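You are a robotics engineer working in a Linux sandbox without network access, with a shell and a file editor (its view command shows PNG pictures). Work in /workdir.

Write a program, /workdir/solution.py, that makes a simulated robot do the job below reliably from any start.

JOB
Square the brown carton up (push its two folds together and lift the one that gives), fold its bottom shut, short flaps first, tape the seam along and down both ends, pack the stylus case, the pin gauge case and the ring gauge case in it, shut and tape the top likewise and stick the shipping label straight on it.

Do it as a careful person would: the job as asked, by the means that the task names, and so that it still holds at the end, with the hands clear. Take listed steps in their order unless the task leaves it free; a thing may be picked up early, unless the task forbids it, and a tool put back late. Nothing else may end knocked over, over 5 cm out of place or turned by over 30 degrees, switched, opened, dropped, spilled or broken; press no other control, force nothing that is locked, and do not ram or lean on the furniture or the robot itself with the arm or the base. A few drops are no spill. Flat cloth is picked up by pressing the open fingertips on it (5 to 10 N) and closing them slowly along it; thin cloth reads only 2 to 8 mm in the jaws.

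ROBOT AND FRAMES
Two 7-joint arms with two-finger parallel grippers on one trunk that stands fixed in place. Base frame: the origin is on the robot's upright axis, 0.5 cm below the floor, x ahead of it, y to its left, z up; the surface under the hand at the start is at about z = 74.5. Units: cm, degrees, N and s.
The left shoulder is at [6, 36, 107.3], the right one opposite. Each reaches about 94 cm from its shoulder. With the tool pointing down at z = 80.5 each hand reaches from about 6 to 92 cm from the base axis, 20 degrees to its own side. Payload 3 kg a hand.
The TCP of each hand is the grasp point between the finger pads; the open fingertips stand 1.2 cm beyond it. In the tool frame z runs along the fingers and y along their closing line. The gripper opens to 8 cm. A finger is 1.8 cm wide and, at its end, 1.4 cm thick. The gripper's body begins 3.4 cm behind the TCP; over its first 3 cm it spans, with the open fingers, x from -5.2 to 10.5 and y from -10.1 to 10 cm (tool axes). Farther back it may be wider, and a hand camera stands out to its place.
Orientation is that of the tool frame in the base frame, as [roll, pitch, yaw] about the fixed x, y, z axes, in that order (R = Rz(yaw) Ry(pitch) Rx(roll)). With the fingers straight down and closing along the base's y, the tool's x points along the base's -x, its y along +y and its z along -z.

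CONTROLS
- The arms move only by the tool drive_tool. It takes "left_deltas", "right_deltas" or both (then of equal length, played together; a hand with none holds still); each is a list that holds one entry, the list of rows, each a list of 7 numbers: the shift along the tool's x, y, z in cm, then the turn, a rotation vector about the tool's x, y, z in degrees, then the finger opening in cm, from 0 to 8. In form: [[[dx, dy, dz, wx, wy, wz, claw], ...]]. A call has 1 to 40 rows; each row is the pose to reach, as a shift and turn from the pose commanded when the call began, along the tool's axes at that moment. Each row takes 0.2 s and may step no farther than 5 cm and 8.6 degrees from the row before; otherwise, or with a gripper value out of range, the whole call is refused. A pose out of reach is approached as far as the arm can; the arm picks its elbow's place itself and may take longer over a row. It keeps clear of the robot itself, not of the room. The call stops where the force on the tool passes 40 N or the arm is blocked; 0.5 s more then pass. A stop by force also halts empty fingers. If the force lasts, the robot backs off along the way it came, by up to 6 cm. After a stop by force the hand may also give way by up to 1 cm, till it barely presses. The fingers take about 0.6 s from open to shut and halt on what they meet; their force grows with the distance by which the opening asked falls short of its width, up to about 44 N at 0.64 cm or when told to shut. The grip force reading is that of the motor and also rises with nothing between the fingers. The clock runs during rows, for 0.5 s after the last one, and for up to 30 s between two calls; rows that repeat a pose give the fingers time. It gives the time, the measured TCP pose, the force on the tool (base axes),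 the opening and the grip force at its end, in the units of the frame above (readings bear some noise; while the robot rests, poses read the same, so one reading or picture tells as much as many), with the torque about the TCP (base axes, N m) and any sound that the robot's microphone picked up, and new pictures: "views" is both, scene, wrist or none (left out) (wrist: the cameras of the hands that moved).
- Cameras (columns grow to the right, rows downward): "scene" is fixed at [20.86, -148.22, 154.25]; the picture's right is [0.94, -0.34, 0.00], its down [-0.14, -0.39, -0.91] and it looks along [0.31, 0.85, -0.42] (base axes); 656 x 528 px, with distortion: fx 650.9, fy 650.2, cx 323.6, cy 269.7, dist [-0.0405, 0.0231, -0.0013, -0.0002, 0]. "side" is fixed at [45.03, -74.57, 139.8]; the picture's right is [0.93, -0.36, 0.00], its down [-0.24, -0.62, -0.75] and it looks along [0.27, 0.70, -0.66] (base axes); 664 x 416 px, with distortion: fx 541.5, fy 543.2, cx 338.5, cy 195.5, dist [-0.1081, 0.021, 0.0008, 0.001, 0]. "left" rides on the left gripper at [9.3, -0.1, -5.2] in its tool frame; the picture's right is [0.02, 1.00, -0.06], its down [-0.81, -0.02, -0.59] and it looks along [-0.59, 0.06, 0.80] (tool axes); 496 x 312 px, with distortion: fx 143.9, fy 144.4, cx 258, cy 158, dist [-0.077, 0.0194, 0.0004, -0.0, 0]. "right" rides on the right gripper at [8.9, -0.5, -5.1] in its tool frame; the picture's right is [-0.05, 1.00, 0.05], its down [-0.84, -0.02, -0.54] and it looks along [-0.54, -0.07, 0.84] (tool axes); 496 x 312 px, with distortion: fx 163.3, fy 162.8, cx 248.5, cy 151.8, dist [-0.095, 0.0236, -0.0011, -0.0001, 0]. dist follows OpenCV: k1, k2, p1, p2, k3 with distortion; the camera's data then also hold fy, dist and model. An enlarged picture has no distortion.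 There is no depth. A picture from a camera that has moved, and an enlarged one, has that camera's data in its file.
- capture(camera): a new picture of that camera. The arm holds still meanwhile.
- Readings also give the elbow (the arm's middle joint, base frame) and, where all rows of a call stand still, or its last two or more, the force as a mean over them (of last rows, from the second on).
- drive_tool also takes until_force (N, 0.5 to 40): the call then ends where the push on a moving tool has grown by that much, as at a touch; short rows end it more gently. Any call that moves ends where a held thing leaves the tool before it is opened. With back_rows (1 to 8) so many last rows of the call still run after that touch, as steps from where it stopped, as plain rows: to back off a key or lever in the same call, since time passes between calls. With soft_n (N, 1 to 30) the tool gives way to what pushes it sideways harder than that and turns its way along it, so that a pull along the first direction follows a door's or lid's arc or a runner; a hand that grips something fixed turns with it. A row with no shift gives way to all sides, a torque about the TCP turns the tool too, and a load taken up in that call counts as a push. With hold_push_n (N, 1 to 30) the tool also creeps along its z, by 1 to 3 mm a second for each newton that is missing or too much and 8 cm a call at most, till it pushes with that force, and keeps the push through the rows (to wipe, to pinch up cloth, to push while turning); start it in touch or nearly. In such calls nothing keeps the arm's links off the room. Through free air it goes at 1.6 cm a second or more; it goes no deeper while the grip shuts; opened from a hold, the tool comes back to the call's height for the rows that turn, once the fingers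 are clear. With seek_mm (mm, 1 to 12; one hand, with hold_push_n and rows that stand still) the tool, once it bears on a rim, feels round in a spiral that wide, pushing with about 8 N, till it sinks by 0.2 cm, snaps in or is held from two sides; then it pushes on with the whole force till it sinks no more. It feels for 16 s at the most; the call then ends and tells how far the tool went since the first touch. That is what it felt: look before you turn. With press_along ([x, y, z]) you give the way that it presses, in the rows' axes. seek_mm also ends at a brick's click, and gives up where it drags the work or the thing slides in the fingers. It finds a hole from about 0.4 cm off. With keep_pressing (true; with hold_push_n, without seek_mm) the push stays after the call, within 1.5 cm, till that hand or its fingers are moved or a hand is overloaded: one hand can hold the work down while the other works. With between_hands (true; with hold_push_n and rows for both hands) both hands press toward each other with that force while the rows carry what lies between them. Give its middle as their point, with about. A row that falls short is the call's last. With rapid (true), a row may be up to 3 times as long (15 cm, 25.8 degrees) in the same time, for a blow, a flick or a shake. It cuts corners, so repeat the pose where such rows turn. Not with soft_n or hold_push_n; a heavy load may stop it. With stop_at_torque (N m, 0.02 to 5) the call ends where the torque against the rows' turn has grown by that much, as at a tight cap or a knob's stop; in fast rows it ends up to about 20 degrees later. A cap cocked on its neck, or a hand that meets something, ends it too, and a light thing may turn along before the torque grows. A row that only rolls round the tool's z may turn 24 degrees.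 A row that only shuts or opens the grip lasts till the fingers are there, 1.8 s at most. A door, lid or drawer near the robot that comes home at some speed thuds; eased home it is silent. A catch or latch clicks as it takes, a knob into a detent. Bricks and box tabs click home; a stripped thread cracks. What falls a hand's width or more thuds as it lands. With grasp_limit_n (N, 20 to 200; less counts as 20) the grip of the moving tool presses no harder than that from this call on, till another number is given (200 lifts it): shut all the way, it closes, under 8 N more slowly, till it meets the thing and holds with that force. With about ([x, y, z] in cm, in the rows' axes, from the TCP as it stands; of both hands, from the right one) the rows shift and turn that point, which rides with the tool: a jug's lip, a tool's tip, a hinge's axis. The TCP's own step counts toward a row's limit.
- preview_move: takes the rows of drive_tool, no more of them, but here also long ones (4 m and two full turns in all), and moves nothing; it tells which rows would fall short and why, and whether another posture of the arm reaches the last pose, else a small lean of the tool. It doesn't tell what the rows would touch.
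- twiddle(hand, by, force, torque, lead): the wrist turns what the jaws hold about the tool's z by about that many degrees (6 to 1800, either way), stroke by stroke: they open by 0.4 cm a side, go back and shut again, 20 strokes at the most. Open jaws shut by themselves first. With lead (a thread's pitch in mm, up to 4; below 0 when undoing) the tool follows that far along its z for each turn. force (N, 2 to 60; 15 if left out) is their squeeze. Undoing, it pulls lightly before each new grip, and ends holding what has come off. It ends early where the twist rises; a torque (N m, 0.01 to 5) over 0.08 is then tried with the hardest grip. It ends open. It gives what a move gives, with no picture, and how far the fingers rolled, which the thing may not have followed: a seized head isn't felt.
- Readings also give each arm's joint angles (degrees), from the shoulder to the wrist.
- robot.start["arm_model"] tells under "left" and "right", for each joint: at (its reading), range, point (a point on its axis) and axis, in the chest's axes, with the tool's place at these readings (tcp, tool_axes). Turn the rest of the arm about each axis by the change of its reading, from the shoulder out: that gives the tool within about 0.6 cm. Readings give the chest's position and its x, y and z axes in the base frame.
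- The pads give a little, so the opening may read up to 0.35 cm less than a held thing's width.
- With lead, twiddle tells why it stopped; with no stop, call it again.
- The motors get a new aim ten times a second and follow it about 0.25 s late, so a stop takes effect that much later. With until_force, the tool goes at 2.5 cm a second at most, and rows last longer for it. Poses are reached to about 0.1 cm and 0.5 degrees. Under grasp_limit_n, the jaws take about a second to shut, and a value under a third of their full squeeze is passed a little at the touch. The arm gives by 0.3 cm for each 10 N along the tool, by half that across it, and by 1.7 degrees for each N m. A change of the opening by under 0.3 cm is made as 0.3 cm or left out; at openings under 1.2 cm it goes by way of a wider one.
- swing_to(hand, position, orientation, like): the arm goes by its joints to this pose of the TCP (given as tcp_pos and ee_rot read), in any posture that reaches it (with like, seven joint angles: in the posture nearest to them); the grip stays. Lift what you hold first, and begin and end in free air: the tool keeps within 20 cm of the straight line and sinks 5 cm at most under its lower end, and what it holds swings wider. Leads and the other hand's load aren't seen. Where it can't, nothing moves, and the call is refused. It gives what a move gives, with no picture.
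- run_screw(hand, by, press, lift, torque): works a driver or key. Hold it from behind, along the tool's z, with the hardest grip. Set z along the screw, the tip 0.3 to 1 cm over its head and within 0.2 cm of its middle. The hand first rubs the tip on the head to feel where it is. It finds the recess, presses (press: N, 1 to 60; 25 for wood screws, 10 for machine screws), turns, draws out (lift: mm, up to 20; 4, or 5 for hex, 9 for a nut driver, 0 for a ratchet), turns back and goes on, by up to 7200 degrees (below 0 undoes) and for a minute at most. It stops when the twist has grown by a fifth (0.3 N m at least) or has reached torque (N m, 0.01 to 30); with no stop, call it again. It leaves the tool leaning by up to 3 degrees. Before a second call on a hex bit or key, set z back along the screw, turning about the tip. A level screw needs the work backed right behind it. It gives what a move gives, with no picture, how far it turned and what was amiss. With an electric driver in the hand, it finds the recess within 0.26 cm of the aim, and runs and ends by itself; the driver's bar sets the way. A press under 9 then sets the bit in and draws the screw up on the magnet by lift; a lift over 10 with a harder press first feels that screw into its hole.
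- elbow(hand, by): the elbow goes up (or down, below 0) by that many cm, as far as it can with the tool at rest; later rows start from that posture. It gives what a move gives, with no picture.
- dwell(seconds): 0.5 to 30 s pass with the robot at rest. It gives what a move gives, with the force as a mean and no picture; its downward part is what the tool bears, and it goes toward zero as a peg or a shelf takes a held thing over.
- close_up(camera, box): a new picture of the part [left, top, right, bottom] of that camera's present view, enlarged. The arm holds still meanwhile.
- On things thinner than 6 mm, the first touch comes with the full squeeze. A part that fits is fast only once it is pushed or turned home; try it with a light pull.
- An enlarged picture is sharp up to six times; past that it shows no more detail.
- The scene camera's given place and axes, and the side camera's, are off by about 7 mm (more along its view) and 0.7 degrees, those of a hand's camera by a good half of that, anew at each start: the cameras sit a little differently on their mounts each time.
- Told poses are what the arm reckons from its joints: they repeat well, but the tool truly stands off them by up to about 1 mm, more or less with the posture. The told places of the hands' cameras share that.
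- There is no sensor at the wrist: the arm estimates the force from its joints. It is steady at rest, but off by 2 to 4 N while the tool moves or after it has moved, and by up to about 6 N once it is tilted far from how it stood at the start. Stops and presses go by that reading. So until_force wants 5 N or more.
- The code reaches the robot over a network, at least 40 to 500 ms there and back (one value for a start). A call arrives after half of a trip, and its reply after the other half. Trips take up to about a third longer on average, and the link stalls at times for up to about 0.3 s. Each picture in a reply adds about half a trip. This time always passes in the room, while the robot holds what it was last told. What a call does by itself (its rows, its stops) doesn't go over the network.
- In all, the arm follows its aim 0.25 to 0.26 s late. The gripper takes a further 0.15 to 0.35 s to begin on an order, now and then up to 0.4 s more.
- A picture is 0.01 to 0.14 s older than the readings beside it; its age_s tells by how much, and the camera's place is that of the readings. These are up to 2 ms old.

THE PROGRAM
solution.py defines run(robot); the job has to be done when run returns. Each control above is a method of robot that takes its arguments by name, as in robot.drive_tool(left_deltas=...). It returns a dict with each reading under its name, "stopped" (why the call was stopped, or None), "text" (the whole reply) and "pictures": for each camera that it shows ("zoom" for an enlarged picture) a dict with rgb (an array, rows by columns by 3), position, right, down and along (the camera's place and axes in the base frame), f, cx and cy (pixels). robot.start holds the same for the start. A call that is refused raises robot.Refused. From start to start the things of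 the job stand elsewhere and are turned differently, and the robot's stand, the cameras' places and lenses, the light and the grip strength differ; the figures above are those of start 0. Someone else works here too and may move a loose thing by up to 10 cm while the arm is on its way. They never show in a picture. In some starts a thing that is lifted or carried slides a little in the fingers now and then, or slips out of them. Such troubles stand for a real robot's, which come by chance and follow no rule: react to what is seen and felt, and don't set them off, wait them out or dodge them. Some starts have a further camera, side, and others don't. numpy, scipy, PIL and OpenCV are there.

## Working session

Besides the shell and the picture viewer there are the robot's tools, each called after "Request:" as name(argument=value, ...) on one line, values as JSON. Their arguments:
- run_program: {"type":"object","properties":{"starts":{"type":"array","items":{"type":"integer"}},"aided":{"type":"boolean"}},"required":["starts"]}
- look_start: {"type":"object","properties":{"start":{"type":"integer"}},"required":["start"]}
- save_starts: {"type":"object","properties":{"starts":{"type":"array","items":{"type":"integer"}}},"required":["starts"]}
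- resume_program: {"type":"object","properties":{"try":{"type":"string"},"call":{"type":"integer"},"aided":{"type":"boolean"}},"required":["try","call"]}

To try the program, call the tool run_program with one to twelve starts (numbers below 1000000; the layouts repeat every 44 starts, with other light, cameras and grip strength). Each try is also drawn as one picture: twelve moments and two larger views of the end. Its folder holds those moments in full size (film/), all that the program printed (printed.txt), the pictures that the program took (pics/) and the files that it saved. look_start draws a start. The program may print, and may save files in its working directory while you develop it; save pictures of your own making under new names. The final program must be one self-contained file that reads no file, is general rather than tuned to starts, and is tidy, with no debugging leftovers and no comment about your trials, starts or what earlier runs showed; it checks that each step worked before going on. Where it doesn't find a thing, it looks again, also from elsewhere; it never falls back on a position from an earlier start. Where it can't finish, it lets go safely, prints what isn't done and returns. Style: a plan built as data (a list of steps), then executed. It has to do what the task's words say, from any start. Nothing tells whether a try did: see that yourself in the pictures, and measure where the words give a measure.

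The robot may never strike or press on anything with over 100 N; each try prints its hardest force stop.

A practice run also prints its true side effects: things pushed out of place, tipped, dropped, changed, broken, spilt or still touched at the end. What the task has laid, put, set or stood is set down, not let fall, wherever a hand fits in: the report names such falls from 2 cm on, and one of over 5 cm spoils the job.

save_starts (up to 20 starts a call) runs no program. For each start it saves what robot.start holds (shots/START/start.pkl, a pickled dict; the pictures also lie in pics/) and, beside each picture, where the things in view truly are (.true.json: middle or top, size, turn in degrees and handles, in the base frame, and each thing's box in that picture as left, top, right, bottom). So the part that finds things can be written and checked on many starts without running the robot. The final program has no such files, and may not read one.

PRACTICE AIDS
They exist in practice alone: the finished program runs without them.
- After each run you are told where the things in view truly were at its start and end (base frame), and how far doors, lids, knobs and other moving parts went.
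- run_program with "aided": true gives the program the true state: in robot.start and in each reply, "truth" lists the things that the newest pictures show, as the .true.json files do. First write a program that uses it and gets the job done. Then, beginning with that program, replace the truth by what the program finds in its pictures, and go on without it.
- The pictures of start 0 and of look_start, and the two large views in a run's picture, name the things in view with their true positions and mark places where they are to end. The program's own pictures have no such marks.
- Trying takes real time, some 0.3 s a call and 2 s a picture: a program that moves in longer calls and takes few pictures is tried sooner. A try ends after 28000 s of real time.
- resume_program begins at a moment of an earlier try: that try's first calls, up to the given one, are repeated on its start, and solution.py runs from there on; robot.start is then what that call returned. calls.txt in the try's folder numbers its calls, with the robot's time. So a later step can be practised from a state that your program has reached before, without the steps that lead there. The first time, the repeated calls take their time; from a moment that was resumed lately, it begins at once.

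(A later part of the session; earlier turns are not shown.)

View /tmp/m.png

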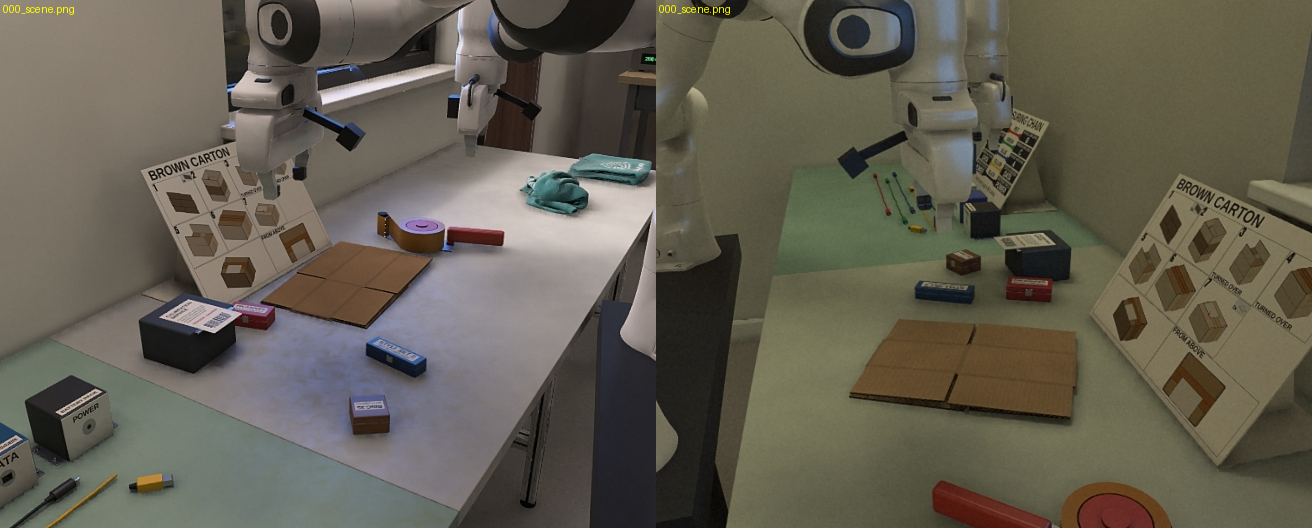

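```bash
cd /workdir && wc -l src/*.py && cat src/60_job.py
```

```text
  127 src/10_geom.py
  152 src/20_rig.py
  121 src/25_shapes.py
  213 src/30_vision.py
  142 src/40_find.py
  279 src/45_ways.py
  108 src/50_bench.py
  356 src/60_job.py
  362 src/70_steps.py
   53 src/90_plan.py
 1913 total


# ---------------------------------------------------------------- looking, travelling and carrying

def twist(hand, T):
    """By how many degrees a pose turns the wrist farther than is easy."""
    arm = bearing(T[:3, 3] - SHOULDER[hand])
    return max(abs(wrap(SIDE[hand] * (bearing(np.cross(T[:3, 1], Z)) - arm) + 30)) - 110, 0)


def underway(A, B, share):
    """A pose between two others that never turns the hand through facing backward."""
    a, b = (cv2.Rodrigues(T[:3, :3] @ down(0).T)[0] for T in (A, B))
    return pose(A[:3, 3] + share * (B[:3, 3] - A[:3, 3]), cv2.Rodrigues(a + share * (b - a))[0] @ down(0))


class Load(namedtuple('Load', 'name grasp')):
    """A thing in a hand, with the hand's pose in the thing's frame."""

    def bodies(self):
        return [apply(inverse(self.grasp), body) for body in KINDS[self.name].bulk(np.array([0, 0, 0, 0, 1.]))]


class Worker:
    """Knows the bench and the carton, and moves the hands and the things about between them."""

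    def __init__(self, robot):
        self.rig = Rig(robot)
        self.bench = self.size = self.carton = None
        self.state, self.rim = 'flat', 0
        self.held, self.homes = {}, {}

    def shape(self):
        return flat_carton if self.state == 'flat' else open_carton(self.size, self.rim, self.state == 'lying')

    def bodies(self):
        return self.shape()(self.carton)

    def frame(self, yaw=None):
        """The carton's frame; of its two likes the one that points nearest to a yaw."""
        if yaw is not None:
            self.carton[2] = yaw + wrap(self.carton[2] - yaw, 180)
        return frame_of(self.carton)

    def way_to(self, hand, station):
        """A way for a hand and its load over the top of everything on the bench."""
        ceiling = max(np.concatenate(self.bodies())[:, 2].max(), self.carton[3] + 8) + 3
        start, (goal, opening) = self.rig.aim[hand], station
        points = np.concatenate([hand_points(8)] + (self.held[hand].bodies() if hand in self.held else []))

        def raised(T, longest):
            return within(hand, shifted(T, max(ceiling - apply(T, points)[:, 2].min(), 0) * Z), longest)
        A, B = raised(start, 69), raised(goal, 69)
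        return [A] + [(raised(underway(A, B, k / 4), 66), opening) for k in (1, 2, 3)] + [B, goal]

    def travel(self, goals):
        """Take hands to their stations; an arm that can't follow in a line goes by its joints."""
        hands = [hand for hand in goals if max(apart(self.rig.aim[hand], goals[hand][0])) > .5]
        pace = (14, 30) if self.held else (20, 42)
        try:
            if hands:
                self.rig.move({hand: self.way_to(hand, goals[hand]) for hand in hands}, *pace)
        except OutOfReach:
            for hand in sorted(hands, key=lambda hand: -goals[hand][0][2, 3]):
                way = self.way_to(hand, goals[hand])
                if len(hands) > 1:
                    self.travel({hand: goals[hand]})
                else:
                    self.rig.swing(hand, within(hand, shifted(way[-2], 4 * Z), 66))
                    self.rig.move({hand: [(way[-2], goals[hand][1]), way[-1]]}, *pace)

    def lookout(self, hand, aside=0):
        """Where a hand waits and watches the carton."""
        x, y, _, z = self.carton[:4]
        place = [max(x - 18, 38), y + SIDE[hand] * (28 + aside), z + 40]
        return pose(place, rot(Z, -35 * SIDE[hand]) @ rot(Y, -16) @ down(0)), 0

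    def reach(self, hand, goal, opening, route=()):
        """Take one hand to a pose, while the other keeps out of its way and clear of a route of the carton."""
        other = OTHER[hand]
        across = [goal[1, 3]] + [frame[1, 3] + 6 * SIDE[other] for frame in route]
        aside = max(0, *(SIDE[other] * (y - self.carton[1]) + 4 for y in across))
        self.travel({hand: (goal, opening), other: self.lookout(other, aside)})

    def rest(self):
        self.travel({hand: self.lookout(hand) for hand in HANDS})
        for hand in HANDS:
            if np.abs(self.rig.reading[hand + '_joint angles'])[[0, 2, 4]].max() > 75:
                self.rig.swing(hand, self.rig.aim[hand])

    def watch(self, slack=(0, 0, 0)):
        """Step back and see how the carton and the things stand now. Slack is for its corners and flaps."""
        for attempt in range(2):
            self.rest()
            if attempt:
                self.rig.move({hand: shifted(self.rig.aim[hand], [-3, 4 * SIDE[hand], 7]) for hand in HANDS})
            views = [self.rig.look(hand) for hand in HANDS]
            _, values = search(self.shape(), self.carton, 'card', views, 12 + 8 * attempt, range(-36, 37, 6), cell=1)
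            support, values = fit(self.shape(), values, (3, 3, 15, 0, *slack), 'card', views, (3, 2, 1.4, 1, .6, .4))
            self.report('carton', support, values, self.shape(), views)
            if support > .5:
                self.carton = values
                return self.review(views)
        raise Failed('the carton does not stand as it should')

    def report(self, *_):
        pass

    def without(self, views, name):
        """The views with the carton and all things but one left out."""
        others = self.bodies() + self.bench.bulk(set(self.bench.things) - {name, FEEDER})
        return [view.without(others) for view in views]

    def review(self, views):
        """Follow the loose things that are no longer where they were."""
        for name in set(self.bench.things) - {FEEDER}:
            kind, values = KINDS[name], self.bench.things[name]
            clear = [view for view in self.without(views, name) if view.read(view.clear, skin(kind.shape(values))).mean() > .9]
            if clear:
                here, there = (find_near(kind, values, clear, radius) for radius in (1, 13))
                if there[0] > max(here[0] + .15, .45):
                    self.bench.things[name] = there[1]
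                    self.report(name + ' moved', *there, kind.shape, clear)
        return views

    def sight(self, hand, name):
        """Look at a thing from a hand near it, and tell how far it is from where it was."""
        kind, known = KINDS[name], self.bench.things[name]
        views = self.without([self.rig.look(hand)], name)
        score, values = max(find_near(kind, known, views, 2), find_near(kind, known, views, 13),
                            key=lambda match: match[0] - .01 * np.linalg.norm((match[1] - known)[:2]))
        self.report(name, score, values, kind.shape, views)
        if score < .42:
            self.seek(name)
            return np.inf
        views = [self.rig.look(hand, np.concatenate(kind.shape(values)))]
        support, values = fit(kind.shape, values, [1, 1, 10, 0, .05], kind.colour, views, (.8, .5, .3))
        self.report(name, support, values, kind.shape, views)
        values[2] = known[2] + wrap(values[2] - known[2], kind.symmetry)
        self.bench.things[name] = values
        return np.linalg.norm((values - known)[:3] / [1, 1, 6])

    def seek(self, name):
        """Search the whole bench for a thing."""
        views = self.without(self.overview(), name)
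        self.bench.things[name] = self.identify(name, views, self.bench.z)

    def overview(self):
        """Pictures of the whole bench from both hands, the near part first."""
        views = []
        for pitch in (-8, 18):
            stations = {hand: (pose([38, 24 * SIDE[hand] - 4, 119], rot(Z, yaw) @ rot(Y, -pitch) @ down(0)), 0)
                        for hand, yaw in ((LEFT, -20), (RIGHT, 0))}
            self.rig.move(stations) if views or self.carton is None else self.travel(stations)
            views += [self.rig.look(hand) for hand in HANDS]
        return views

    def identify(self, name, views, z):
        """Pick a thing out of an overview; enlarged pictures decide between close matches."""
        kind = KINDS[name]
        matches = find_anywhere(kind, views, z)
        rivals = [m for k, m in enumerate(matches) if m[0] > matches[0][0] - .15
                  and all(np.linalg.norm((m[1] - better[1])[:2]) > 4 for better in matches[:k])]
        for k, (score, values) in enumerate(rivals if len(rivals) > 1 else []):
            close = [self.rig.look(hand, np.concatenate(kind.shape(values))) for hand in HANDS]
            support, values = fit(kind.shape, values, [1, 1, 10, 0, .05], kind.colour, close, (1, .6, .4))
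            self.report(name + ' rival', support, values, kind.shape, close)
            rivals[k] = score + support, values
        score, values = max(rivals, key=lambda match: match[0])
        self.report(name, score, values, kind.shape, [])
        if score < .3:
            raise Failed(f'the {name} is not to be seen')
        return values

    # ------------------------------------------------------------ loose things

    def hindrance(self, hand, tools, opening, name):
        """What speaks against each of some poses of a hand at a thing."""
        tools = np.array(tools)
        bodies = self.bench.leaflet + self.bodies() + self.bench.bulk(set(self.bench.things) - {name})
        wrists = tools[:, None, :3, 3] - 20.7 * tools[:, None, :3, 2]
        forearms = wrists + np.linspace(.1, .4, 8)[:, None] * (SHOULDER[hand] + 11 * Z - wrists) - 9 * Z
        points = np.concatenate([spread(tools, hand_points(opening)), forearms], 1)
        return (30 * self.bench.crowding(bodies, points, (0, 1, 2)) ** 3 + 30 * (points[..., 2].min(1) < self.bench.z + .2)
                + strain(hand, tools[:, None], 27, 67) ** 3 / 2 + np.array([twist(hand, T) for T in tools]) / 4)

    def grasps(self, name):
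        """Ways to take a thing as (cost, hand, grasp in the thing's frame, opening), the best first."""
        values = self.bench.things[name]
        if name == GUN:
            return [(6 * strain(RIGHT, frame_of(values)[None] @ gun_grasp(), 0, 66), RIGHT, gun_grasp(), 6)]
        length, width, height = np.multiply(CASES[name], values[4])
        forms = list(product(range(0, 360, KINDS[name].symmetry), range(-45, 21, 5), (0, -12, 12), (-.22, 0, .22)))
        grasps = [level(0, 0, height - .45 + abs(roll) / 30, yaw) @ pose(share * length * X, rot(X, roll) @ rot(Y, -pitch) @ down(0))
                  for yaw, pitch, roll, share in forms]
        awkward = np.array([abs(pitch) / 20 + abs(roll) / 4 + 3 * (share + .22) for _, pitch, roll, share in forms])
        found = []
        for hand, opening in product(HANDS, (min(width + 3, 8), width + 1.4)):
            costs = self.hindrance(hand, frame_of(values) @ grasps, opening, name) + awkward + (opening < width + 2)
            found += [(cost + (hand == RIGHT), hand, grasp, opening) for cost, grasp in zip(costs, grasps)]
        return sorted(found, key=lambda way: way[0])

    def take(self, name):
        """Pick a thing up. Gives the hand."""
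        rig = self.rig
        for _ in range(8):
            cost, hand, grasp, opening = self.grasps(name)[0]
            if cost > 11:
                self.draw_near(name)
                continue
            goal = frame_of(self.bench.things[name]) @ grasp
            self.reach(hand, within(hand, shifted(goal @ pose(-4 * Z), (11 if name == GUN else 5) * Z), 69), 8)
            if self.sight(hand, name) > 1.5:
                continue
            goal = frame_of(self.bench.things[name]) @ grasp
            rig.move({hand: [(goal @ pose(-4 * Z), opening)] * 3})
            if not rig.move({hand: goal}, 6, until_force=12):
                if abs(rig.grip(hand, 0) / WIDTHS[name] - 1) < .22:
                    self.held[hand] = Load(name, grasp)
                    self.homes.setdefault(name, self.bench.things.pop(name))
                    rig.move({hand: shifted(goal @ pose(-2 * Z), 4 * Z)}, 8)
                    return hand
                rig.grip(hand, opening)
            rig.move({hand: goal @ pose(-5 * Z)})
        raise Failed(f'the {name} could not be picked up')

    def set_down(self, hand, values):
        """Put what a hand holds on the bench."""
        rig, (name, grasp) = self.rig, self.held[hand]
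        goal = frame_of(values) @ grasp
        self.reach(hand, shifted(goal, 3 * Z), 0)
        rig.move({hand: shifted(goal, -.15 * Z)}, 2.5, until_force=8)
        rig.grip(hand, min(WIDTHS[name] + 3, 8))
        del self.held[hand]
        self.bench.things[name] = values.copy()
        rig.move({hand: rig.aim[hand] @ pose(-6 * Z)})

    def far_holds(self, name):
        """Ways to drag a thing as (cost, hand, pose in the thing's frame): the gun by its handle's end, a case by its lid."""
        values = self.bench.things[name]
        frame = frame_of(values)
        if name == GUN:
            forms = list(product(range(0, 36, 5), range(-24, 25, 6)))
            holds = [pose([-4.3, 0, 3.6], rot(X, roll) @ rot(Y, -pitch) @ down(0)) for pitch, roll in forms]
            costs = self.hindrance(RIGHT, frame @ holds, 6, name) + np.abs(forms) @ [.03, .15]
            yield costs.min(), RIGHT, holds[costs.argmin()]
            return
        length, width, height = np.multiply(CASES[name], values[4])
        for hand, share in product(HANDS, (0, -.4, .4)):
            point = apply(frame, [share * (length - width), 0, height])
            yaw = bearing(point - SHOULDER[hand])
            forms = list(product((0, -30, 30), range(0, 41, 5)))
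            tools = [touching(rot(Z, yaw + turn) @ rot(Y, -pitch) @ down(0), point, -Z) for turn, pitch in forms]
            costs = self.hindrance(hand, tools, 0, name) + np.abs(forms).sum(1) / 30 + 3 * abs(share)
            yield costs.min(), hand, inverse(frame) @ tools[costs.argmin()]

    def draw_near(self, name):
        """Drag a thing that no hand can pick up toward the robot."""
        rig = self.rig
        _, hand, hold = min(self.far_holds(name), key=lambda way: way[0])
        self.reach(hand, within(hand, shifted(frame_of(self.bench.things[name]) @ hold @ pose(-5 * Z), 6 * Z), 69), 8)
        if self.sight(hand, name) > 1.5:
            return
        values = self.bench.things[name]
        goal = frame_of(values) @ hold
        pulls = [-(14 if name == GUN else 9) * heading(bearing(goal[:3, 3] - SHOULDER[hand]) + turn)
                 for turn in (0, -20, 20, -40, 40, -60, 60)]
        points = np.r_[lowest(skin(KINDS[name].bulk(values))), sweep([(goal, 0)])]
        others = self.bench.leaflet + self.bodies() + self.bench.bulk(set(self.bench.things) - {name})
        pull = min(pulls, key=lambda by: self.bench.crowding(others, np.linspace(points, points + by, 6)).sum())
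        if name == GUN:
            rig.move({hand: [(goal @ pose(-4 * Z), 6), goal]}, 6)
            rig.grip(hand, 0)
        else:
            rig.move({hand: [(shifted(goal, 2 * Z), 0)] * 3})
            rig.shift(hand, -3 * Z, 1.5, until_force=6)
            rig.shift(hand, -.2 * Z)
        rig.shift(hand, pull, 5)
        rig.grip(hand, 6 * (name == GUN))
        rig.shift(hand, 4 * Z)
        values[:2] += pull[:2]

    def set_aside(self, name, swept):
        """Put a case down where the work doesn't sweep."""
        start = self.bench.things[name]
        hand = self.take(name)
        places, room = self.bench.free_places(swept, self.bodies() + self.bench.bulk(self.bench.cases()))
        costs = np.linalg.norm(places - [52, 26 * SIDE[hand], self.bench.z], axis=1) / 8 - room
        options = [(costs[k], np.r_[places[k, :2], start[2] + turn, start[3:]])
                   for k in np.argsort(costs)[:60] for turn in range(-90, 91, 30)] + [(20, start)]
        tools = [frame_of(values) @ self.held[hand].grasp for _, values in options]
        costs = (self.hindrance(hand, tools, 8, name) + [cost for cost, _ in options]
                 + [abs(bearing(np.cross(T[:3, 1], Z))) / 60 for T in tools])
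        self.set_down(hand, options[costs.argmin()][1])

    # ------------------------------------------------------------ the carton's place

    def settle(self, needs, slack=(0, 0, 0)):
        """Bring the carton to a spot with room for the next stage, setting aside cases that are in the way."""
        flat = self.state == 'flat'
        for _ in range(8):
            start = self.carton[:3].copy()
            goal, swept = self.bench.spot(needs, start, 360 if flat else 180)
            there = np.allclose(goal, start)
            self.report('spot', self.bench.cost, goal, None, [])
            if not there:
                footing = lowest(apply(inverse(self.frame()), skin(self.bodies()))) * [1, 1, 0]
                route, crossed = self.bench.route(start, goal, footing)
                swept = np.r_[swept, crossed]
            cases = self.bench.in_the_way(swept)
            if cases:
                self.set_aside(min(cases, key=lambda name: self.grasps(name)[0][0]), swept)
            elif there:
                return
            else:
                (self.drag if flat or self.carton[6] > 75 else self.lead)(route)
                self.carton[:3] = goal
            self.watch(slack)
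        raise Failed('no room could be made for the carton')

    def best_hold(self, holds, route):
        """The hand and the hold on the carton that follow a route most easily."""
        def cost(choice):
            hand, hold = choice
            tools = np.array([self.frame()] + route) @ hold
            return (self.hindrance(hand, tools, 8, None).max() + strain(hand, tools, 27, 55) / 10
                    + max(abs(bearing(np.cross(T[:3, 1], Z))) for T in tools) / 90)
        return min(product(HANDS, holds), key=cost)

    def drag(self, route):
        """Slide the flat or the shut carton along, with the open fingertips pressed on its middle.

        It only follows a turn while it slides, so it is turned in small circles."""
        rig, top = self.rig, (self.rim or .8 + .035 * self.size.width) + FINGERTIP
        hand, hold = self.best_hold([pose(top * Z, down(yaw)) for yaw in range(0, 360, 20)], route)
        self.reach(hand, shifted(self.frame() @ hold, 1.5 * Z), 8, route)
        rig.move({hand: shifted(self.frame() @ hold, -.45 * Z)}, 2)
        frames = [blend(A, B, share) for A, B in zip([self.frame()] + route, route)
                  for share in np.linspace(0, 1, int(apart(A, B)[1] / 2.5) + 2)[1:]]
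        frames = [shifted(frame, heading(22 * apart(self.frame(), frame)[1]) - X) for frame in frames] + route[-1:]
        rig.move({hand: [shifted(frame @ hold, -.45 * Z) for frame in frames]}, 7, 25)
        rig.shift(hand, 4 * Z)

    def lead(self, route):
        """Slide the standing carton along by one of its long flaps."""
        rig, size = self.rig, self.size
        aside = (size.width / 2 + .2) * sin(self.carton[4]) - (size.flap - 1.2) * sin(self.carton[6])
        holds = [pose([0, side * aside, self.rim + size.flap - 1.2], down(yaw)) for side in (1, -1) for yaw in (0, 180)]
        hand, hold = self.best_hold(holds, route)
        self.reach(hand, shifted(self.frame() @ hold, 4 * Z), 4, route)
        rig.move({hand: self.frame() @ hold}, 6)
        if not .15 < rig.grip(hand, 0) < .9:
            raise Failed('the flap is not between the fingers')
        rig.move({hand: [shifted(frame @ hold, .5 * Z) for frame in [self.frame()] + route] + [route[-1] @ hold]}, 7, 25)
        rig.grip(hand, 4)
        rig.shift(hand, 5 * Z)
```

```bash
cd /workdir && cat src/70_steps.py src/90_plan.py
```

```text
# ---------------------------------------------------------------- the steps

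CREASING = 5  # seconds for which a crease is held, so that it sets


class Packer(Worker):
    """The steps of the plan. Each starts from what it sees and raises Failed unless it has worked."""

    def measure_carton(self):
        """Find the flat carton, feel the bench's height through it and true up both cameras on it."""
        rig = self.rig
        views = self.overview()
        for view in views[:2]:
            view.balance(block(range(40, 85), range(-70, 20), (74.5,)))
        self.carton = read_slots(views, find_flat_carton(views[:2]))
        middle = self.carton[[0, 1, 3]]
        self.reach(RIGHT, pose(middle + 5 * Z, down(wrap(self.carton[2], 180))), 8)
        if not rig.shift(RIGHT, -6 * Z, 1.5, until_force=7):
            raise Failed('the carton was not felt')
        rig.shift(RIGHT, -.3 * Z)
        self.carton[3] = rig.tool(RIGHT)[2, 3] - FINGERTIP - .8 - .035 * self.carton[6]
        rig.shift(RIGHT, 4 * Z)
        close = []
        for hand, (turn, distance) in product((RIGHT, LEFT), ((-1, 27), (0, 21), (1, 39))):
            yaw = bearing(middle - SHOULDER[hand]) + 36 * turn
            self.reach(hand, within(hand, eyeing(middle + 8 * turn * heading(yaw + 90), yaw, 30, distance), 64), 8)
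            close.append(rig.look(hand, middle + .8 * (np.concatenate(self.bodies()) - middle)))
        for pictures in (views + close, close):
            support, self.carton = calibrate(pictures, self.carton)
            self.carton = read_slots(close, self.carton)
        self.report('carton', support, self.carton, flat_carton, close)
        if support < .8 or np.linalg.norm(self.carton[:2] - middle[:2]) > 4:
            raise Failed('the pictures of the carton disagree')
        length, breadth, width = self.carton[4:]
        self.size = Size(length - width, width, breadth - width - .15)

    def survey_bench(self):
        """Find the tools, the cases, the leaflet and the bench's edge."""
        views, z, things = self.overview(), self.carton[3], {}
        edge = find_edge(views[:2], self.carton)
        views = [view.without(self.bodies()) for view in views]
        for name, kind in KINDS.items():
            things[name] = self.identify(name, views, z)
            views = [view.without((kind.shape if name == FEEDER else kind.bulk)(things[name])) for view in views]
        self.bench = Bench(z, edge, find_leaflet(views[2:], z), find_clutter(views, z), things)

    def square_up(self):
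        """Push the two folds together, lift the one that gives and bend the carton past square."""
        rig, size = self.rig, self.size
        self.watch()
        self.settle(needs_to_open(size))
        frame = self.frame()
        e = frame[:3, 0]

        def both(stations, speed, **options):
            return rig.move(placed(frame, dict(zip(HANDS, map(list, zip(*stations))))), speed, **options)

        def squeezing(by, lift):
            return stop_fold(size, by + .2), lift_fold(size, 2, (.2 - by) * X + lift * Z)
        self.travel(placed(frame, {hand: moved(station, 3 * Z) for hand, station in zip(HANDS, squeezing(-1.2, 0))}))
        both([squeezing(-1.2, .05)], 5)
        lift = .1 + rig.aim[RIGHT][2, 3] - rig.tool(RIGHT)[2, 3]
        by, push = 0, 0
        while push < 5:
            by += .15
            if by > 1.3:
                raise Failed('the folds are not felt')
            both([squeezing(by, lift)], 2)
            push = (rig.force(RIGHT) - rig.force(LEFT)) @ e / 2
        both([squeezing(by + .05, 2)], 2)
        both([squeezing(by + .7, 2)], .7)
        arc = [(stop_fold(size, np.interp(corner, (12, 40, 64), (by + .9, by + .2, .1)), corner),
                lift_fold(size, corner, -np.interp(corner, (12, 30, 76), (by + .3, .3, .1)) * (X * cos(corner) + Z * sin(corner))))
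               for corner in range(12, 77, 4)]
        if both(arc[:9], 5, until_force=14):
            raise Failed('the fold does not give')
        both(arc[9:], 3)
        press = .6
        for _ in range(2):
            rig.move({RIGHT: placed(frame, lift_fold(size, 77, -press * Z))}, 2)
            press += np.clip((16 - rig.force(RIGHT)[2]) * .035, -.4, .4)
        if rig.force(RIGHT)[2] < 7:
            raise Failed('the carton has not risen')
        both([(stop_fold(size, (77 - corner) / 8, 76), lift_fold(size, corner, -press * Z)) for corner in range(78, 91, 4)], 3)
        rig.move({LEFT: placed(frame, [moved(stop_fold(size, -5, 76), 2 * Z), moved(stop_fold(size, -13), 16 * Z)])})
        corners = [*range(90, 131, 5), 131, 131, *range(130, 54, -5)]
        depths = [press - .25 * ramp(c, 110, 120) for c in corners[:11]] + [np.interp(c, (75, 95), (.1, press - .25)) for c in corners[11:]]
        bending = [placed(frame, lift_fold(size, corner, -depth * Z)) for corner, depth in zip(corners, depths)]
        rig.move({RIGHT: bending[:11]}, 7)
        rig.move({RIGHT: bending[11:]}, 7)
        rig.shift(RIGHT, 2 * e + 3 * Z)
        self.state, self.rim = 'lying', size.flap + size.height
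        self.carton = np.r_[apply(frame, (cos(57) - 1) * size.width / 2 * X)[:2], self.carton[2:4], 57, 0, 0]
        self.watch((20, 0, 0))

    def stand_up(self):
        """Stand the carton on its top flaps, by one of its bottom flaps."""
        rig, size, frame, corner = self.rig, self.size, self.frame(), self.carton[4]
        pinch = frame @ raise_tube(size, corner, 90, 0)
        self.travel({RIGHT: (pinch @ pose(-4 * Z), 3.5)})
        rig.move({RIGHT: pinch}, 6)
        if not .15 < rig.grip(RIGHT, 0) < .9:
            raise Failed('the flap is not between the fingers')
        rig.move({RIGHT: [frame @ raise_tube(size, np.interp(tilt, (0, 90), (66, corner)), tilt, 3.5)
                          for tilt in range(90, -1, -10)]}, 8, 25)
        rig.move({RIGHT: frame @ raise_tube(size, 66, 0, -.3)}, 1.5, until_force=5)
        rig.grip(RIGHT, 3.5)
        rig.shift(RIGHT, 5 * Z)
        self.state, self.carton[4] = 'standing', 66
        self.watch((20, 0, 0))

    def fold_shorts(self):
        """Crease both short flaps at once, which also pulls the carton square."""
        rig, size, rim = self.rig, self.size, self.rim
        self.settle(needs_for_shorts(size, rim), (10, 0, 0))
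        frame = self.frame(90)

        def both(*steps):
            return placed(frame, {hand: [push_short(size, rim, hand, *step) for step in steps] for hand in HANDS})
        self.travel({hand: way[0] for hand, way in both((0, 4.5)).items()})
        rig.move(both((0, 1.2), (0, 0)), 2.5)
        idle = rig.force(LEFT) + rig.force(RIGHT)
        rig.move(both(*((bend, 0) for bend in range(8, 117, 9))), 2.5)
        rig.wait(CREASING)
        resistance = (rig.force(LEFT) + rig.force(RIGHT) - idle)[2]
        rig.move(both(*((bend, 0) for bend in (100, 85, 70, 55))), 2.5)
        rig.move({hand: shifted(rig.aim[hand], SIDE[hand] * 4 * frame[:3, 0] + 3 * Z) for hand in HANDS}, 8)
        self.carton[4:6] = 88, 57
        self.watch((5, 20, 0))
        if resistance < 6 or self.carton[4] < 82:
            raise Failed('the short flaps are not folded')

    def fold_longs(self):
        """Crease both long flaps over the short ones, which the left hand holds down at first."""
        rig, size, rim = self.rig, self.size, self.rim
        self.settle(needs_to_seal(size, rim, gun_grasp()), (5, 10, 0))
        frame, upright = self.frame(15), min(self.carton[6], 0)

        def riding(hand, bends, off=None):
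            return placed(frame, [ride_long(size, rim, hand, bend, off) for bend in bends])
        holding = placed(frame, hold_shorts(size, rim))
        self.travel({LEFT: moved(holding[0], 2 * Z), RIGHT: riding(RIGHT, [upright], 1.5)[0]})
        rig.move({LEFT: holding}, 2.5)
        rig.move({RIGHT: riding(RIGHT, np.linspace(upright, 38, 5))}, 3)
        rig.shift(LEFT, 11 * Z, 10)
        self.travel({LEFT: self.lookout(LEFT)})
        for hand, first in ((RIGHT, 40), (LEFT, upright)):
            if hand == LEFT:
                self.travel({LEFT: riding(LEFT, [first], 1.5)[0], RIGHT: self.lookout(RIGHT)})
            rig.move({hand: riding(hand, (*np.arange(first, 88, 10), 90))}, 3, 20)
            rig.wait(CREASING)
            rig.move({hand: riding(hand, (80, 70, 60), 0) + riding(hand, [50], .5) + riding(hand, [35], 2)}, 6)
        self.carton[4:] = 88, 85, 33
        self.watch((3, 0, 20))
        if self.carton[6] < 18:
            raise Failed('the long flaps have not stayed down')

    def raise_gun(self):
        """Hold the tape gun upright beside the carton and see how it sits in the fingers."""
        rig = self.rig
        self.take(GUN)
        rig.shift(RIGHT, 8 * (Z - X), 10)
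        self.travel({RIGHT: placed(self.frame(15), show_gun(self.size, gun_grasp()))})
        tool = rig.tool(RIGHT)

        def shape(values):
            return [apply(tool @ inverse(gun_grasp(*values)), part) for part in GUN_PARTS]
        points = np.concatenate(shape(()))
        self.travel({LEFT: (within(LEFT, eyeing(points.mean(0), self.carton[2] - 45, 60, 31), 66), 8)})
        rig.look(LEFT)
        views = [rig.look(LEFT, points)]
        support, values = max((fit(shape, (along, 2.6, droop), (2, .6, 8), 'black', views, (2, 1.4, 1, .6, .4))
                               for along, droop in product((5, 3), (2, 8, 13, 18))), key=lambda match: match[0])
        self.report('grasp', support, values, shape, views)
        if support < .4:
            raise Failed('the tape gun is not seen in the fingers')
        self.held[RIGHT] = Load(GUN, gun_grasp(*values))
        return gun_grasp(*values)

    def tape_seam(self):
        """Hold the long flaps shut and run the tape up the far end, along the seam and down the near end."""
        rig, size, rim = self.rig, self.size, self.rim
        grasp = self.raise_gun()
        frame = self.frame(15)
        seam = frame[:3, 0]
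        course, shutting = tape_course(size, rim), placed(frame, hold_longs(size, rim, min(self.carton[6], 60)))

        def roll(part, pressed=0, speed=2.5, spin=25, sound=''):
            way = placed(frame, [roll_tape(grasp, *station) for station in course[part]])
            rig.heard = ''
            rig.move({RIGHT: [moved(station, pressed) for station in way]}, speed, spin)
            if sound not in rig.heard or 'snap' in rig.heard and sound != 'snap':
                raise Failed('the tape has not been cut' if sound == 'snap' else 'the tape has not stuck')
        self.travel({LEFT: moved(shutting[0], 2 * Z)})
        rig.move({LEFT: shutting}, 2.5)
        rig.call('elbow', hand=LEFT, by=12)
        rig.press(LEFT, -Z, 5)
        roll('start', speed=8)
        roll('up', rig.press(RIGHT, -seam, 9, .45, 'rip') - .3 * seam, sound='rip')
        roll('onto')
        pressed = rig.press(RIGHT, -Z, 9)
        roll('first', pressed)
        rig.move({LEFT: placed(frame, [moved(hold_longs(size, rim)[-1], by) for by in ([-1, .5, .7], [-4, 16, 2])]
                               + [moved(steady(size, rim), by) for by in ([0, 8, 6], Z, 0)])}, 10)
        rig.press(LEFT, -Z, 18, .25)
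        roll('along', pressed, 4, sound='rip')
        roll('round')
        pressed = rig.press(RIGHT, seam, 9, .35, 'rip') + .25 * seam
        roll('down', pressed, sound='rip')
        roll('cut', pressed, spin=12, sound='snap')
        roll('off', speed=6)
        self.travel({RIGHT: placed(frame, show_gun(size, grasp))})
        rig.move({LEFT: placed(frame, moved(steady(size, rim), [0, 2, 5]))}, 6)

    def return_gun(self):
        """Lay the tape gun where it lay."""
        if RIGHT not in self.held:
            self.take(GUN)
        self.set_down(RIGHT, self.homes[GUN])
        self.carton[4:] = 90, 90, 88
        self.watch((0, 0, 15))

    def turn_over(self):
        """Take the carton between both hands and roll it onto its taped bottom."""
        rig, size, frame = self.rig, self.size, self.frame(15)
        diagonal = bearing(np.add(size, .8))
        turn = 90 - diagonal - self.carton[2]

        def both(*steps):
            return placed(frame, {hand: [roll_over(size, hand, *step) for step in steps] for hand in HANDS})
        self.travel({hand: way[0] for hand, way in both((0, 0, 0, 3.5)).items()})
        idle = rig.squeeze()
        for off in (-.3, -.5, -.7, -.9):
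            rig.move(both((0, 0, 0, off)), 2)
            if rig.squeeze() - idle > 6:
                break
        else:
            raise Failed('the carton is not between the hands')
        rig.move(both(*((share * turn, 0, 10, off) for share in np.linspace(0, 1, 8)),
                      *((turn, roll, 10, off) for roll in range(10, 181, 10)), (turn, 180, 2, off)), 6, 25)
        rig.move(both((turn, 180, 0, off)), 2.5)
        rig.move({hand: [(rig.aim[hand], 6)] * 3 + [way[0][0]] for hand, way in both((turn, 180, 0, 3.5)).items()}, 4)
        self.rim, self.carton[2], self.carton[4:] = size.height + .2, 90 + diagonal, (90, 0, 0)
        self.watch()

    def bend_top(self, station, long, there, back):
        """Take both hands through their stations on two facing top flaps, hold them and let them go."""
        def both(steps):
            return placed(self.frame(135), {hand: [station(self.size, hand, long, *step) for step in steps] for hand in HANDS})
        self.travel({hand: way[0] for hand, way in both(there).items()})
        self.rig.move(both(there), 6)
        self.rig.wait(CREASING)
        self.rig.move(both(back), 6)

    def spread_top(self):
        """Bend the top flaps wide open, so that a hand gets deep enough to set the cases down."""
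        self.settle(needs_to_pack(self.size))
        for long in (0, 1):
            self.bend_top(spread_flap, long, [(0, 1.5), *((flare, 0) for flare in range(0, 141, 10))], [(125, 0), (110, 0), (90, .5), (70, 1)])
        self.carton[5:] = -75
        self.watch((0, 15, 15))
        if self.carton[5:].max() > -55:
            raise Failed('the top flaps have not stayed open')

    def pack(self, name):
        """Lower a case into the carton until it or the hand touches."""
        rig = self.rig
        hand = self.take(name)
        goals = self.frame(135) @ list(berths(self.size, name, self.homes[name][4], self.held[hand].grasp))
        goal = min(goals, key=lambda T: twist(hand, T) + strain(hand, shifted(T, 12 * Z)[None], 27, 55))
        self.reach(hand, shifted(goal, 9 * Z), 0)
        rig.move({hand: shifted(goal, -.4 * Z)}, 2.5, until_force=7)
        self.report('berth', rig.tool(hand)[2, 3] - goal[2, 3], (rig.tool(hand) @ inverse(self.held[hand].grasp))[2] - [0, 0, 0, self.bench.z + FLOOR], None, [])
        peek(rig, self.carton[[0,1,3]] + 10*Z, 16); rig.look(hand) # dev
        if rig.tool(hand)[2, 3] > goal[2, 3] + 1.2:
            raise Failed(f'the {name} does not go in')
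        rig.grip(hand, rig.opening(hand) + .9)
        del self.held[hand]
        rig.shift(hand, 7 * Z, 6)
        self.watch((0, 10, 10))

    def gather_top(self):
        """Bend the top flaps upright again, the long ones first, since upright short ones would block them."""
        for long in (1, 0):
            self.bend_top(gather_flap, long, [(78, 2), *((flare, 0) for flare in np.linspace(78, -17, 12))], [(5, 1.5)])
            self.carton[5 + long] = -1
        self.watch((0, 15, 15))
        if abs(self.carton[5:]).max() > 20:
            raise Failed('the top flaps do not stand upright')

    def find_label(self, values, radius):
        """See the label lie near a place."""
        middle = values[[0, 1, 3]]
        self.reach(LEFT, within(LEFT, eyeing(middle, bearing(middle - SHOULDER[LEFT]), 34, 25), 66), 8)
        score, values = find_near(LABEL, values, [self.rig.look(LEFT)], radius)
        views = [self.rig.look(LEFT, np.concatenate(LABEL.shape(values)))]
        support, values = fit(LABEL.shape, np.r_[values[:4], 1], [1, 1, 10, 0, 0], LABEL.colour, views, (.8, .5, .3))
        self.report('shipping label', score, values, LABEL.shape, views)
        self.report('shipping label', support, values, LABEL.shape, [])
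        if min(score, support) < .5:
            raise Failed('the label is not to be seen')
        values[2] = wrap(values[2], 180)
        return values

    def fetch_label(self):
        """Pinch the end of the label that stands out from the feeder and draw it off."""
        rig, feeder = self.rig, self.bench.things[FEEDER]
        label, carton = self.find_label(np.r_[feeder[:3], feeder[3] + FEEDER_TOP, 1], 12), self.carton.copy()
        self.settle(needs_to_label(self.size, frame_of(label)))
        if (self.carton != carton).any():
            label = self.find_label(label, 12)
        way = list(frame_of(label) @ peel_label((-4, 1), (-3.5, -1.3), (-.4, -1.3), (0, 0), (-.6, 1.5), (-2.5, 6), (-2.5, 11)))
        self.reach(LEFT, way[0], 2.5)
        rig.move({LEFT: way[1:4]}, 3)
        rig.grip(LEFT, 0)
        rig.move({LEFT: way[4:]}, 3)
        view = rig.look(LEFT)
        self.report('left on feeder', view.read(view.tint(LABEL.colour), skin(LABEL.shape(label))).mean(), label, LABEL.shape, [view])
        if view.read(view.tint(LABEL.colour), apply(frame_of(label), block(range(-2, 5), range(-3, 4), (0,)))).mean() > .5:
            raise Failed('the label has stayed on the feeder')

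    def stick_label(self):
        """Lay the label on the carton. It clings to the fingers, so the right hand holds it down while they let go."""
        rig, frame = self.rig, self.frame(0) @ label_place(self.size)
        laying = placed(frame, lay_label())
        self.reach(LEFT, *laying[0])
        rig.move({LEFT: laying}, 3)
        pinning = placed(frame, [moved(pin_label(), by) for by in ([2, -12, 3], 1.5 * Z, 0)])
        self.travel({RIGHT: pinning[0]})
        rig.move({RIGHT: pinning}, 6)
        rig.press(RIGHT, -Z, 10)
        rig.grip(LEFT, 1.5)
        rig.move({LEFT: [rig.aim[LEFT] @ pose(-Z), shifted(rig.aim[LEFT], Z - 6 * frame[:3, 0])]}, 1.5)
        rig.move({RIGHT: pinning[1::-1]}, 8)

    def smooth_label(self):
        """Press the label on from end to end, and see that it lies straight."""
        frame = self.frame(0) @ label_place(self.size)
        dabs = [frame @ pose([along, 0, FINGERTIP + up], down(0)) for along in (4, 0, -4) for up in (1, *[-.4] * 6, 1)]
        self.reach(LEFT, dabs[0], 2.5)
        self.rig.move({LEFT: dabs[:7]}, 3); peek(self.rig, frame[:3, 3], 15); dabs = dabs[7:] # dev
        self.rig.move({LEFT: dabs}, 3)
        meant = np.r_[frame[:2, 3], self.carton[2], frame[2, 3], 1]
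        if (abs(self.find_label(meant, 5) - meant)[:3] > [2.5, 2.5, 6]).any():
            raise Failed('the label does not lie straight')

    def recover(self):
        """After a mishap: put down what is still held, back away and find what has slipped out."""
        rig, lost = self.rig, []
        for hand, (name, grasp) in list(self.held.items()):
            if rig.opening(hand) < 1:
                frame = rig.tool(hand) @ inverse(self.held.pop(hand).grasp)
                self.bench.things[name] = np.r_[frame[:2, 3], self.homes[name][2:]]
                lost.append((hand, name))
        rig.move({hand: (rig.aim[hand], 0 if hand in self.held else max(rig.claw[hand], 3)) for hand in HANDS})
        rig.move({hand: shifted(rig.aim[hand] @ pose(-3 * Z), 2 * Z) for hand in HANDS}, 5)
        for hand, (name, _) in list(self.held.items()):
            self.set_down(hand, self.homes[name])
        for hand, name in lost:
            self.seek(name)


# ---------------------------------------------------------------- the plan

Step = namedtuple('Step', 'what action arguments', defaults=[()])
PLAN = [
    Step('measure the flat carton', Packer.measure_carton),
    Step('survey the bench', Packer.survey_bench),
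    Step('square the carton up', Packer.square_up),
    Step('stand it bottom up', Packer.stand_up),
    Step('fold the short bottom flaps', Packer.fold_shorts),
    Step('fold the long bottom flaps', Packer.fold_longs),
    Step('tape the bottom', Packer.tape_seam),
    Step('put the tape gun back', Packer.return_gun),
    Step('turn the carton over', Packer.turn_over),
    Step('spread the top flaps', Packer.spread_top),
    Step('pack the stylus case', Packer.pack, (STYLI,)),
    Step('pack the pin gauge case', Packer.pack, (PINS,)),
    Step('pack the ring gauge case', Packer.pack, (RING,)),
    Step('raise the top flaps', Packer.gather_top),
    Step('fold the short top flaps', Packer.fold_shorts),
    Step('fold the long top flaps', Packer.fold_longs),
    Step('tape the top', Packer.tape_seam),
    Step('put the tape gun back', Packer.return_gun),
    Step('peel the label off the feeder', Packer.fetch_label),
    Step('stick the label on', Packer.stick_label),
    Step('press the label down', Packer.smooth_label),
    Step('take the hands clear', Packer.rest),
]
ATTEMPTS = 3


def carry_out(packer, step):
    """Try a step until it works, and tell whether it did."""
    for _ in range(ATTEMPTS):
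        try:
            step.action(packer, *step.arguments)
            return True
        except Failed as failure:
            print(f'Could not {step.what}: {failure}.')
        try:
            packer.recover()
        except Failed as failure:
            print(f'Could not step back: {failure}.')
    return False


def run(robot):
    packer = Packer(robot)
    for done, step in enumerate(PLAN):
        if not carry_out(packer, step):
            print('Not done: ' + '; '.join(left.what for left in PLAN[done:]) + '.')
            return
```

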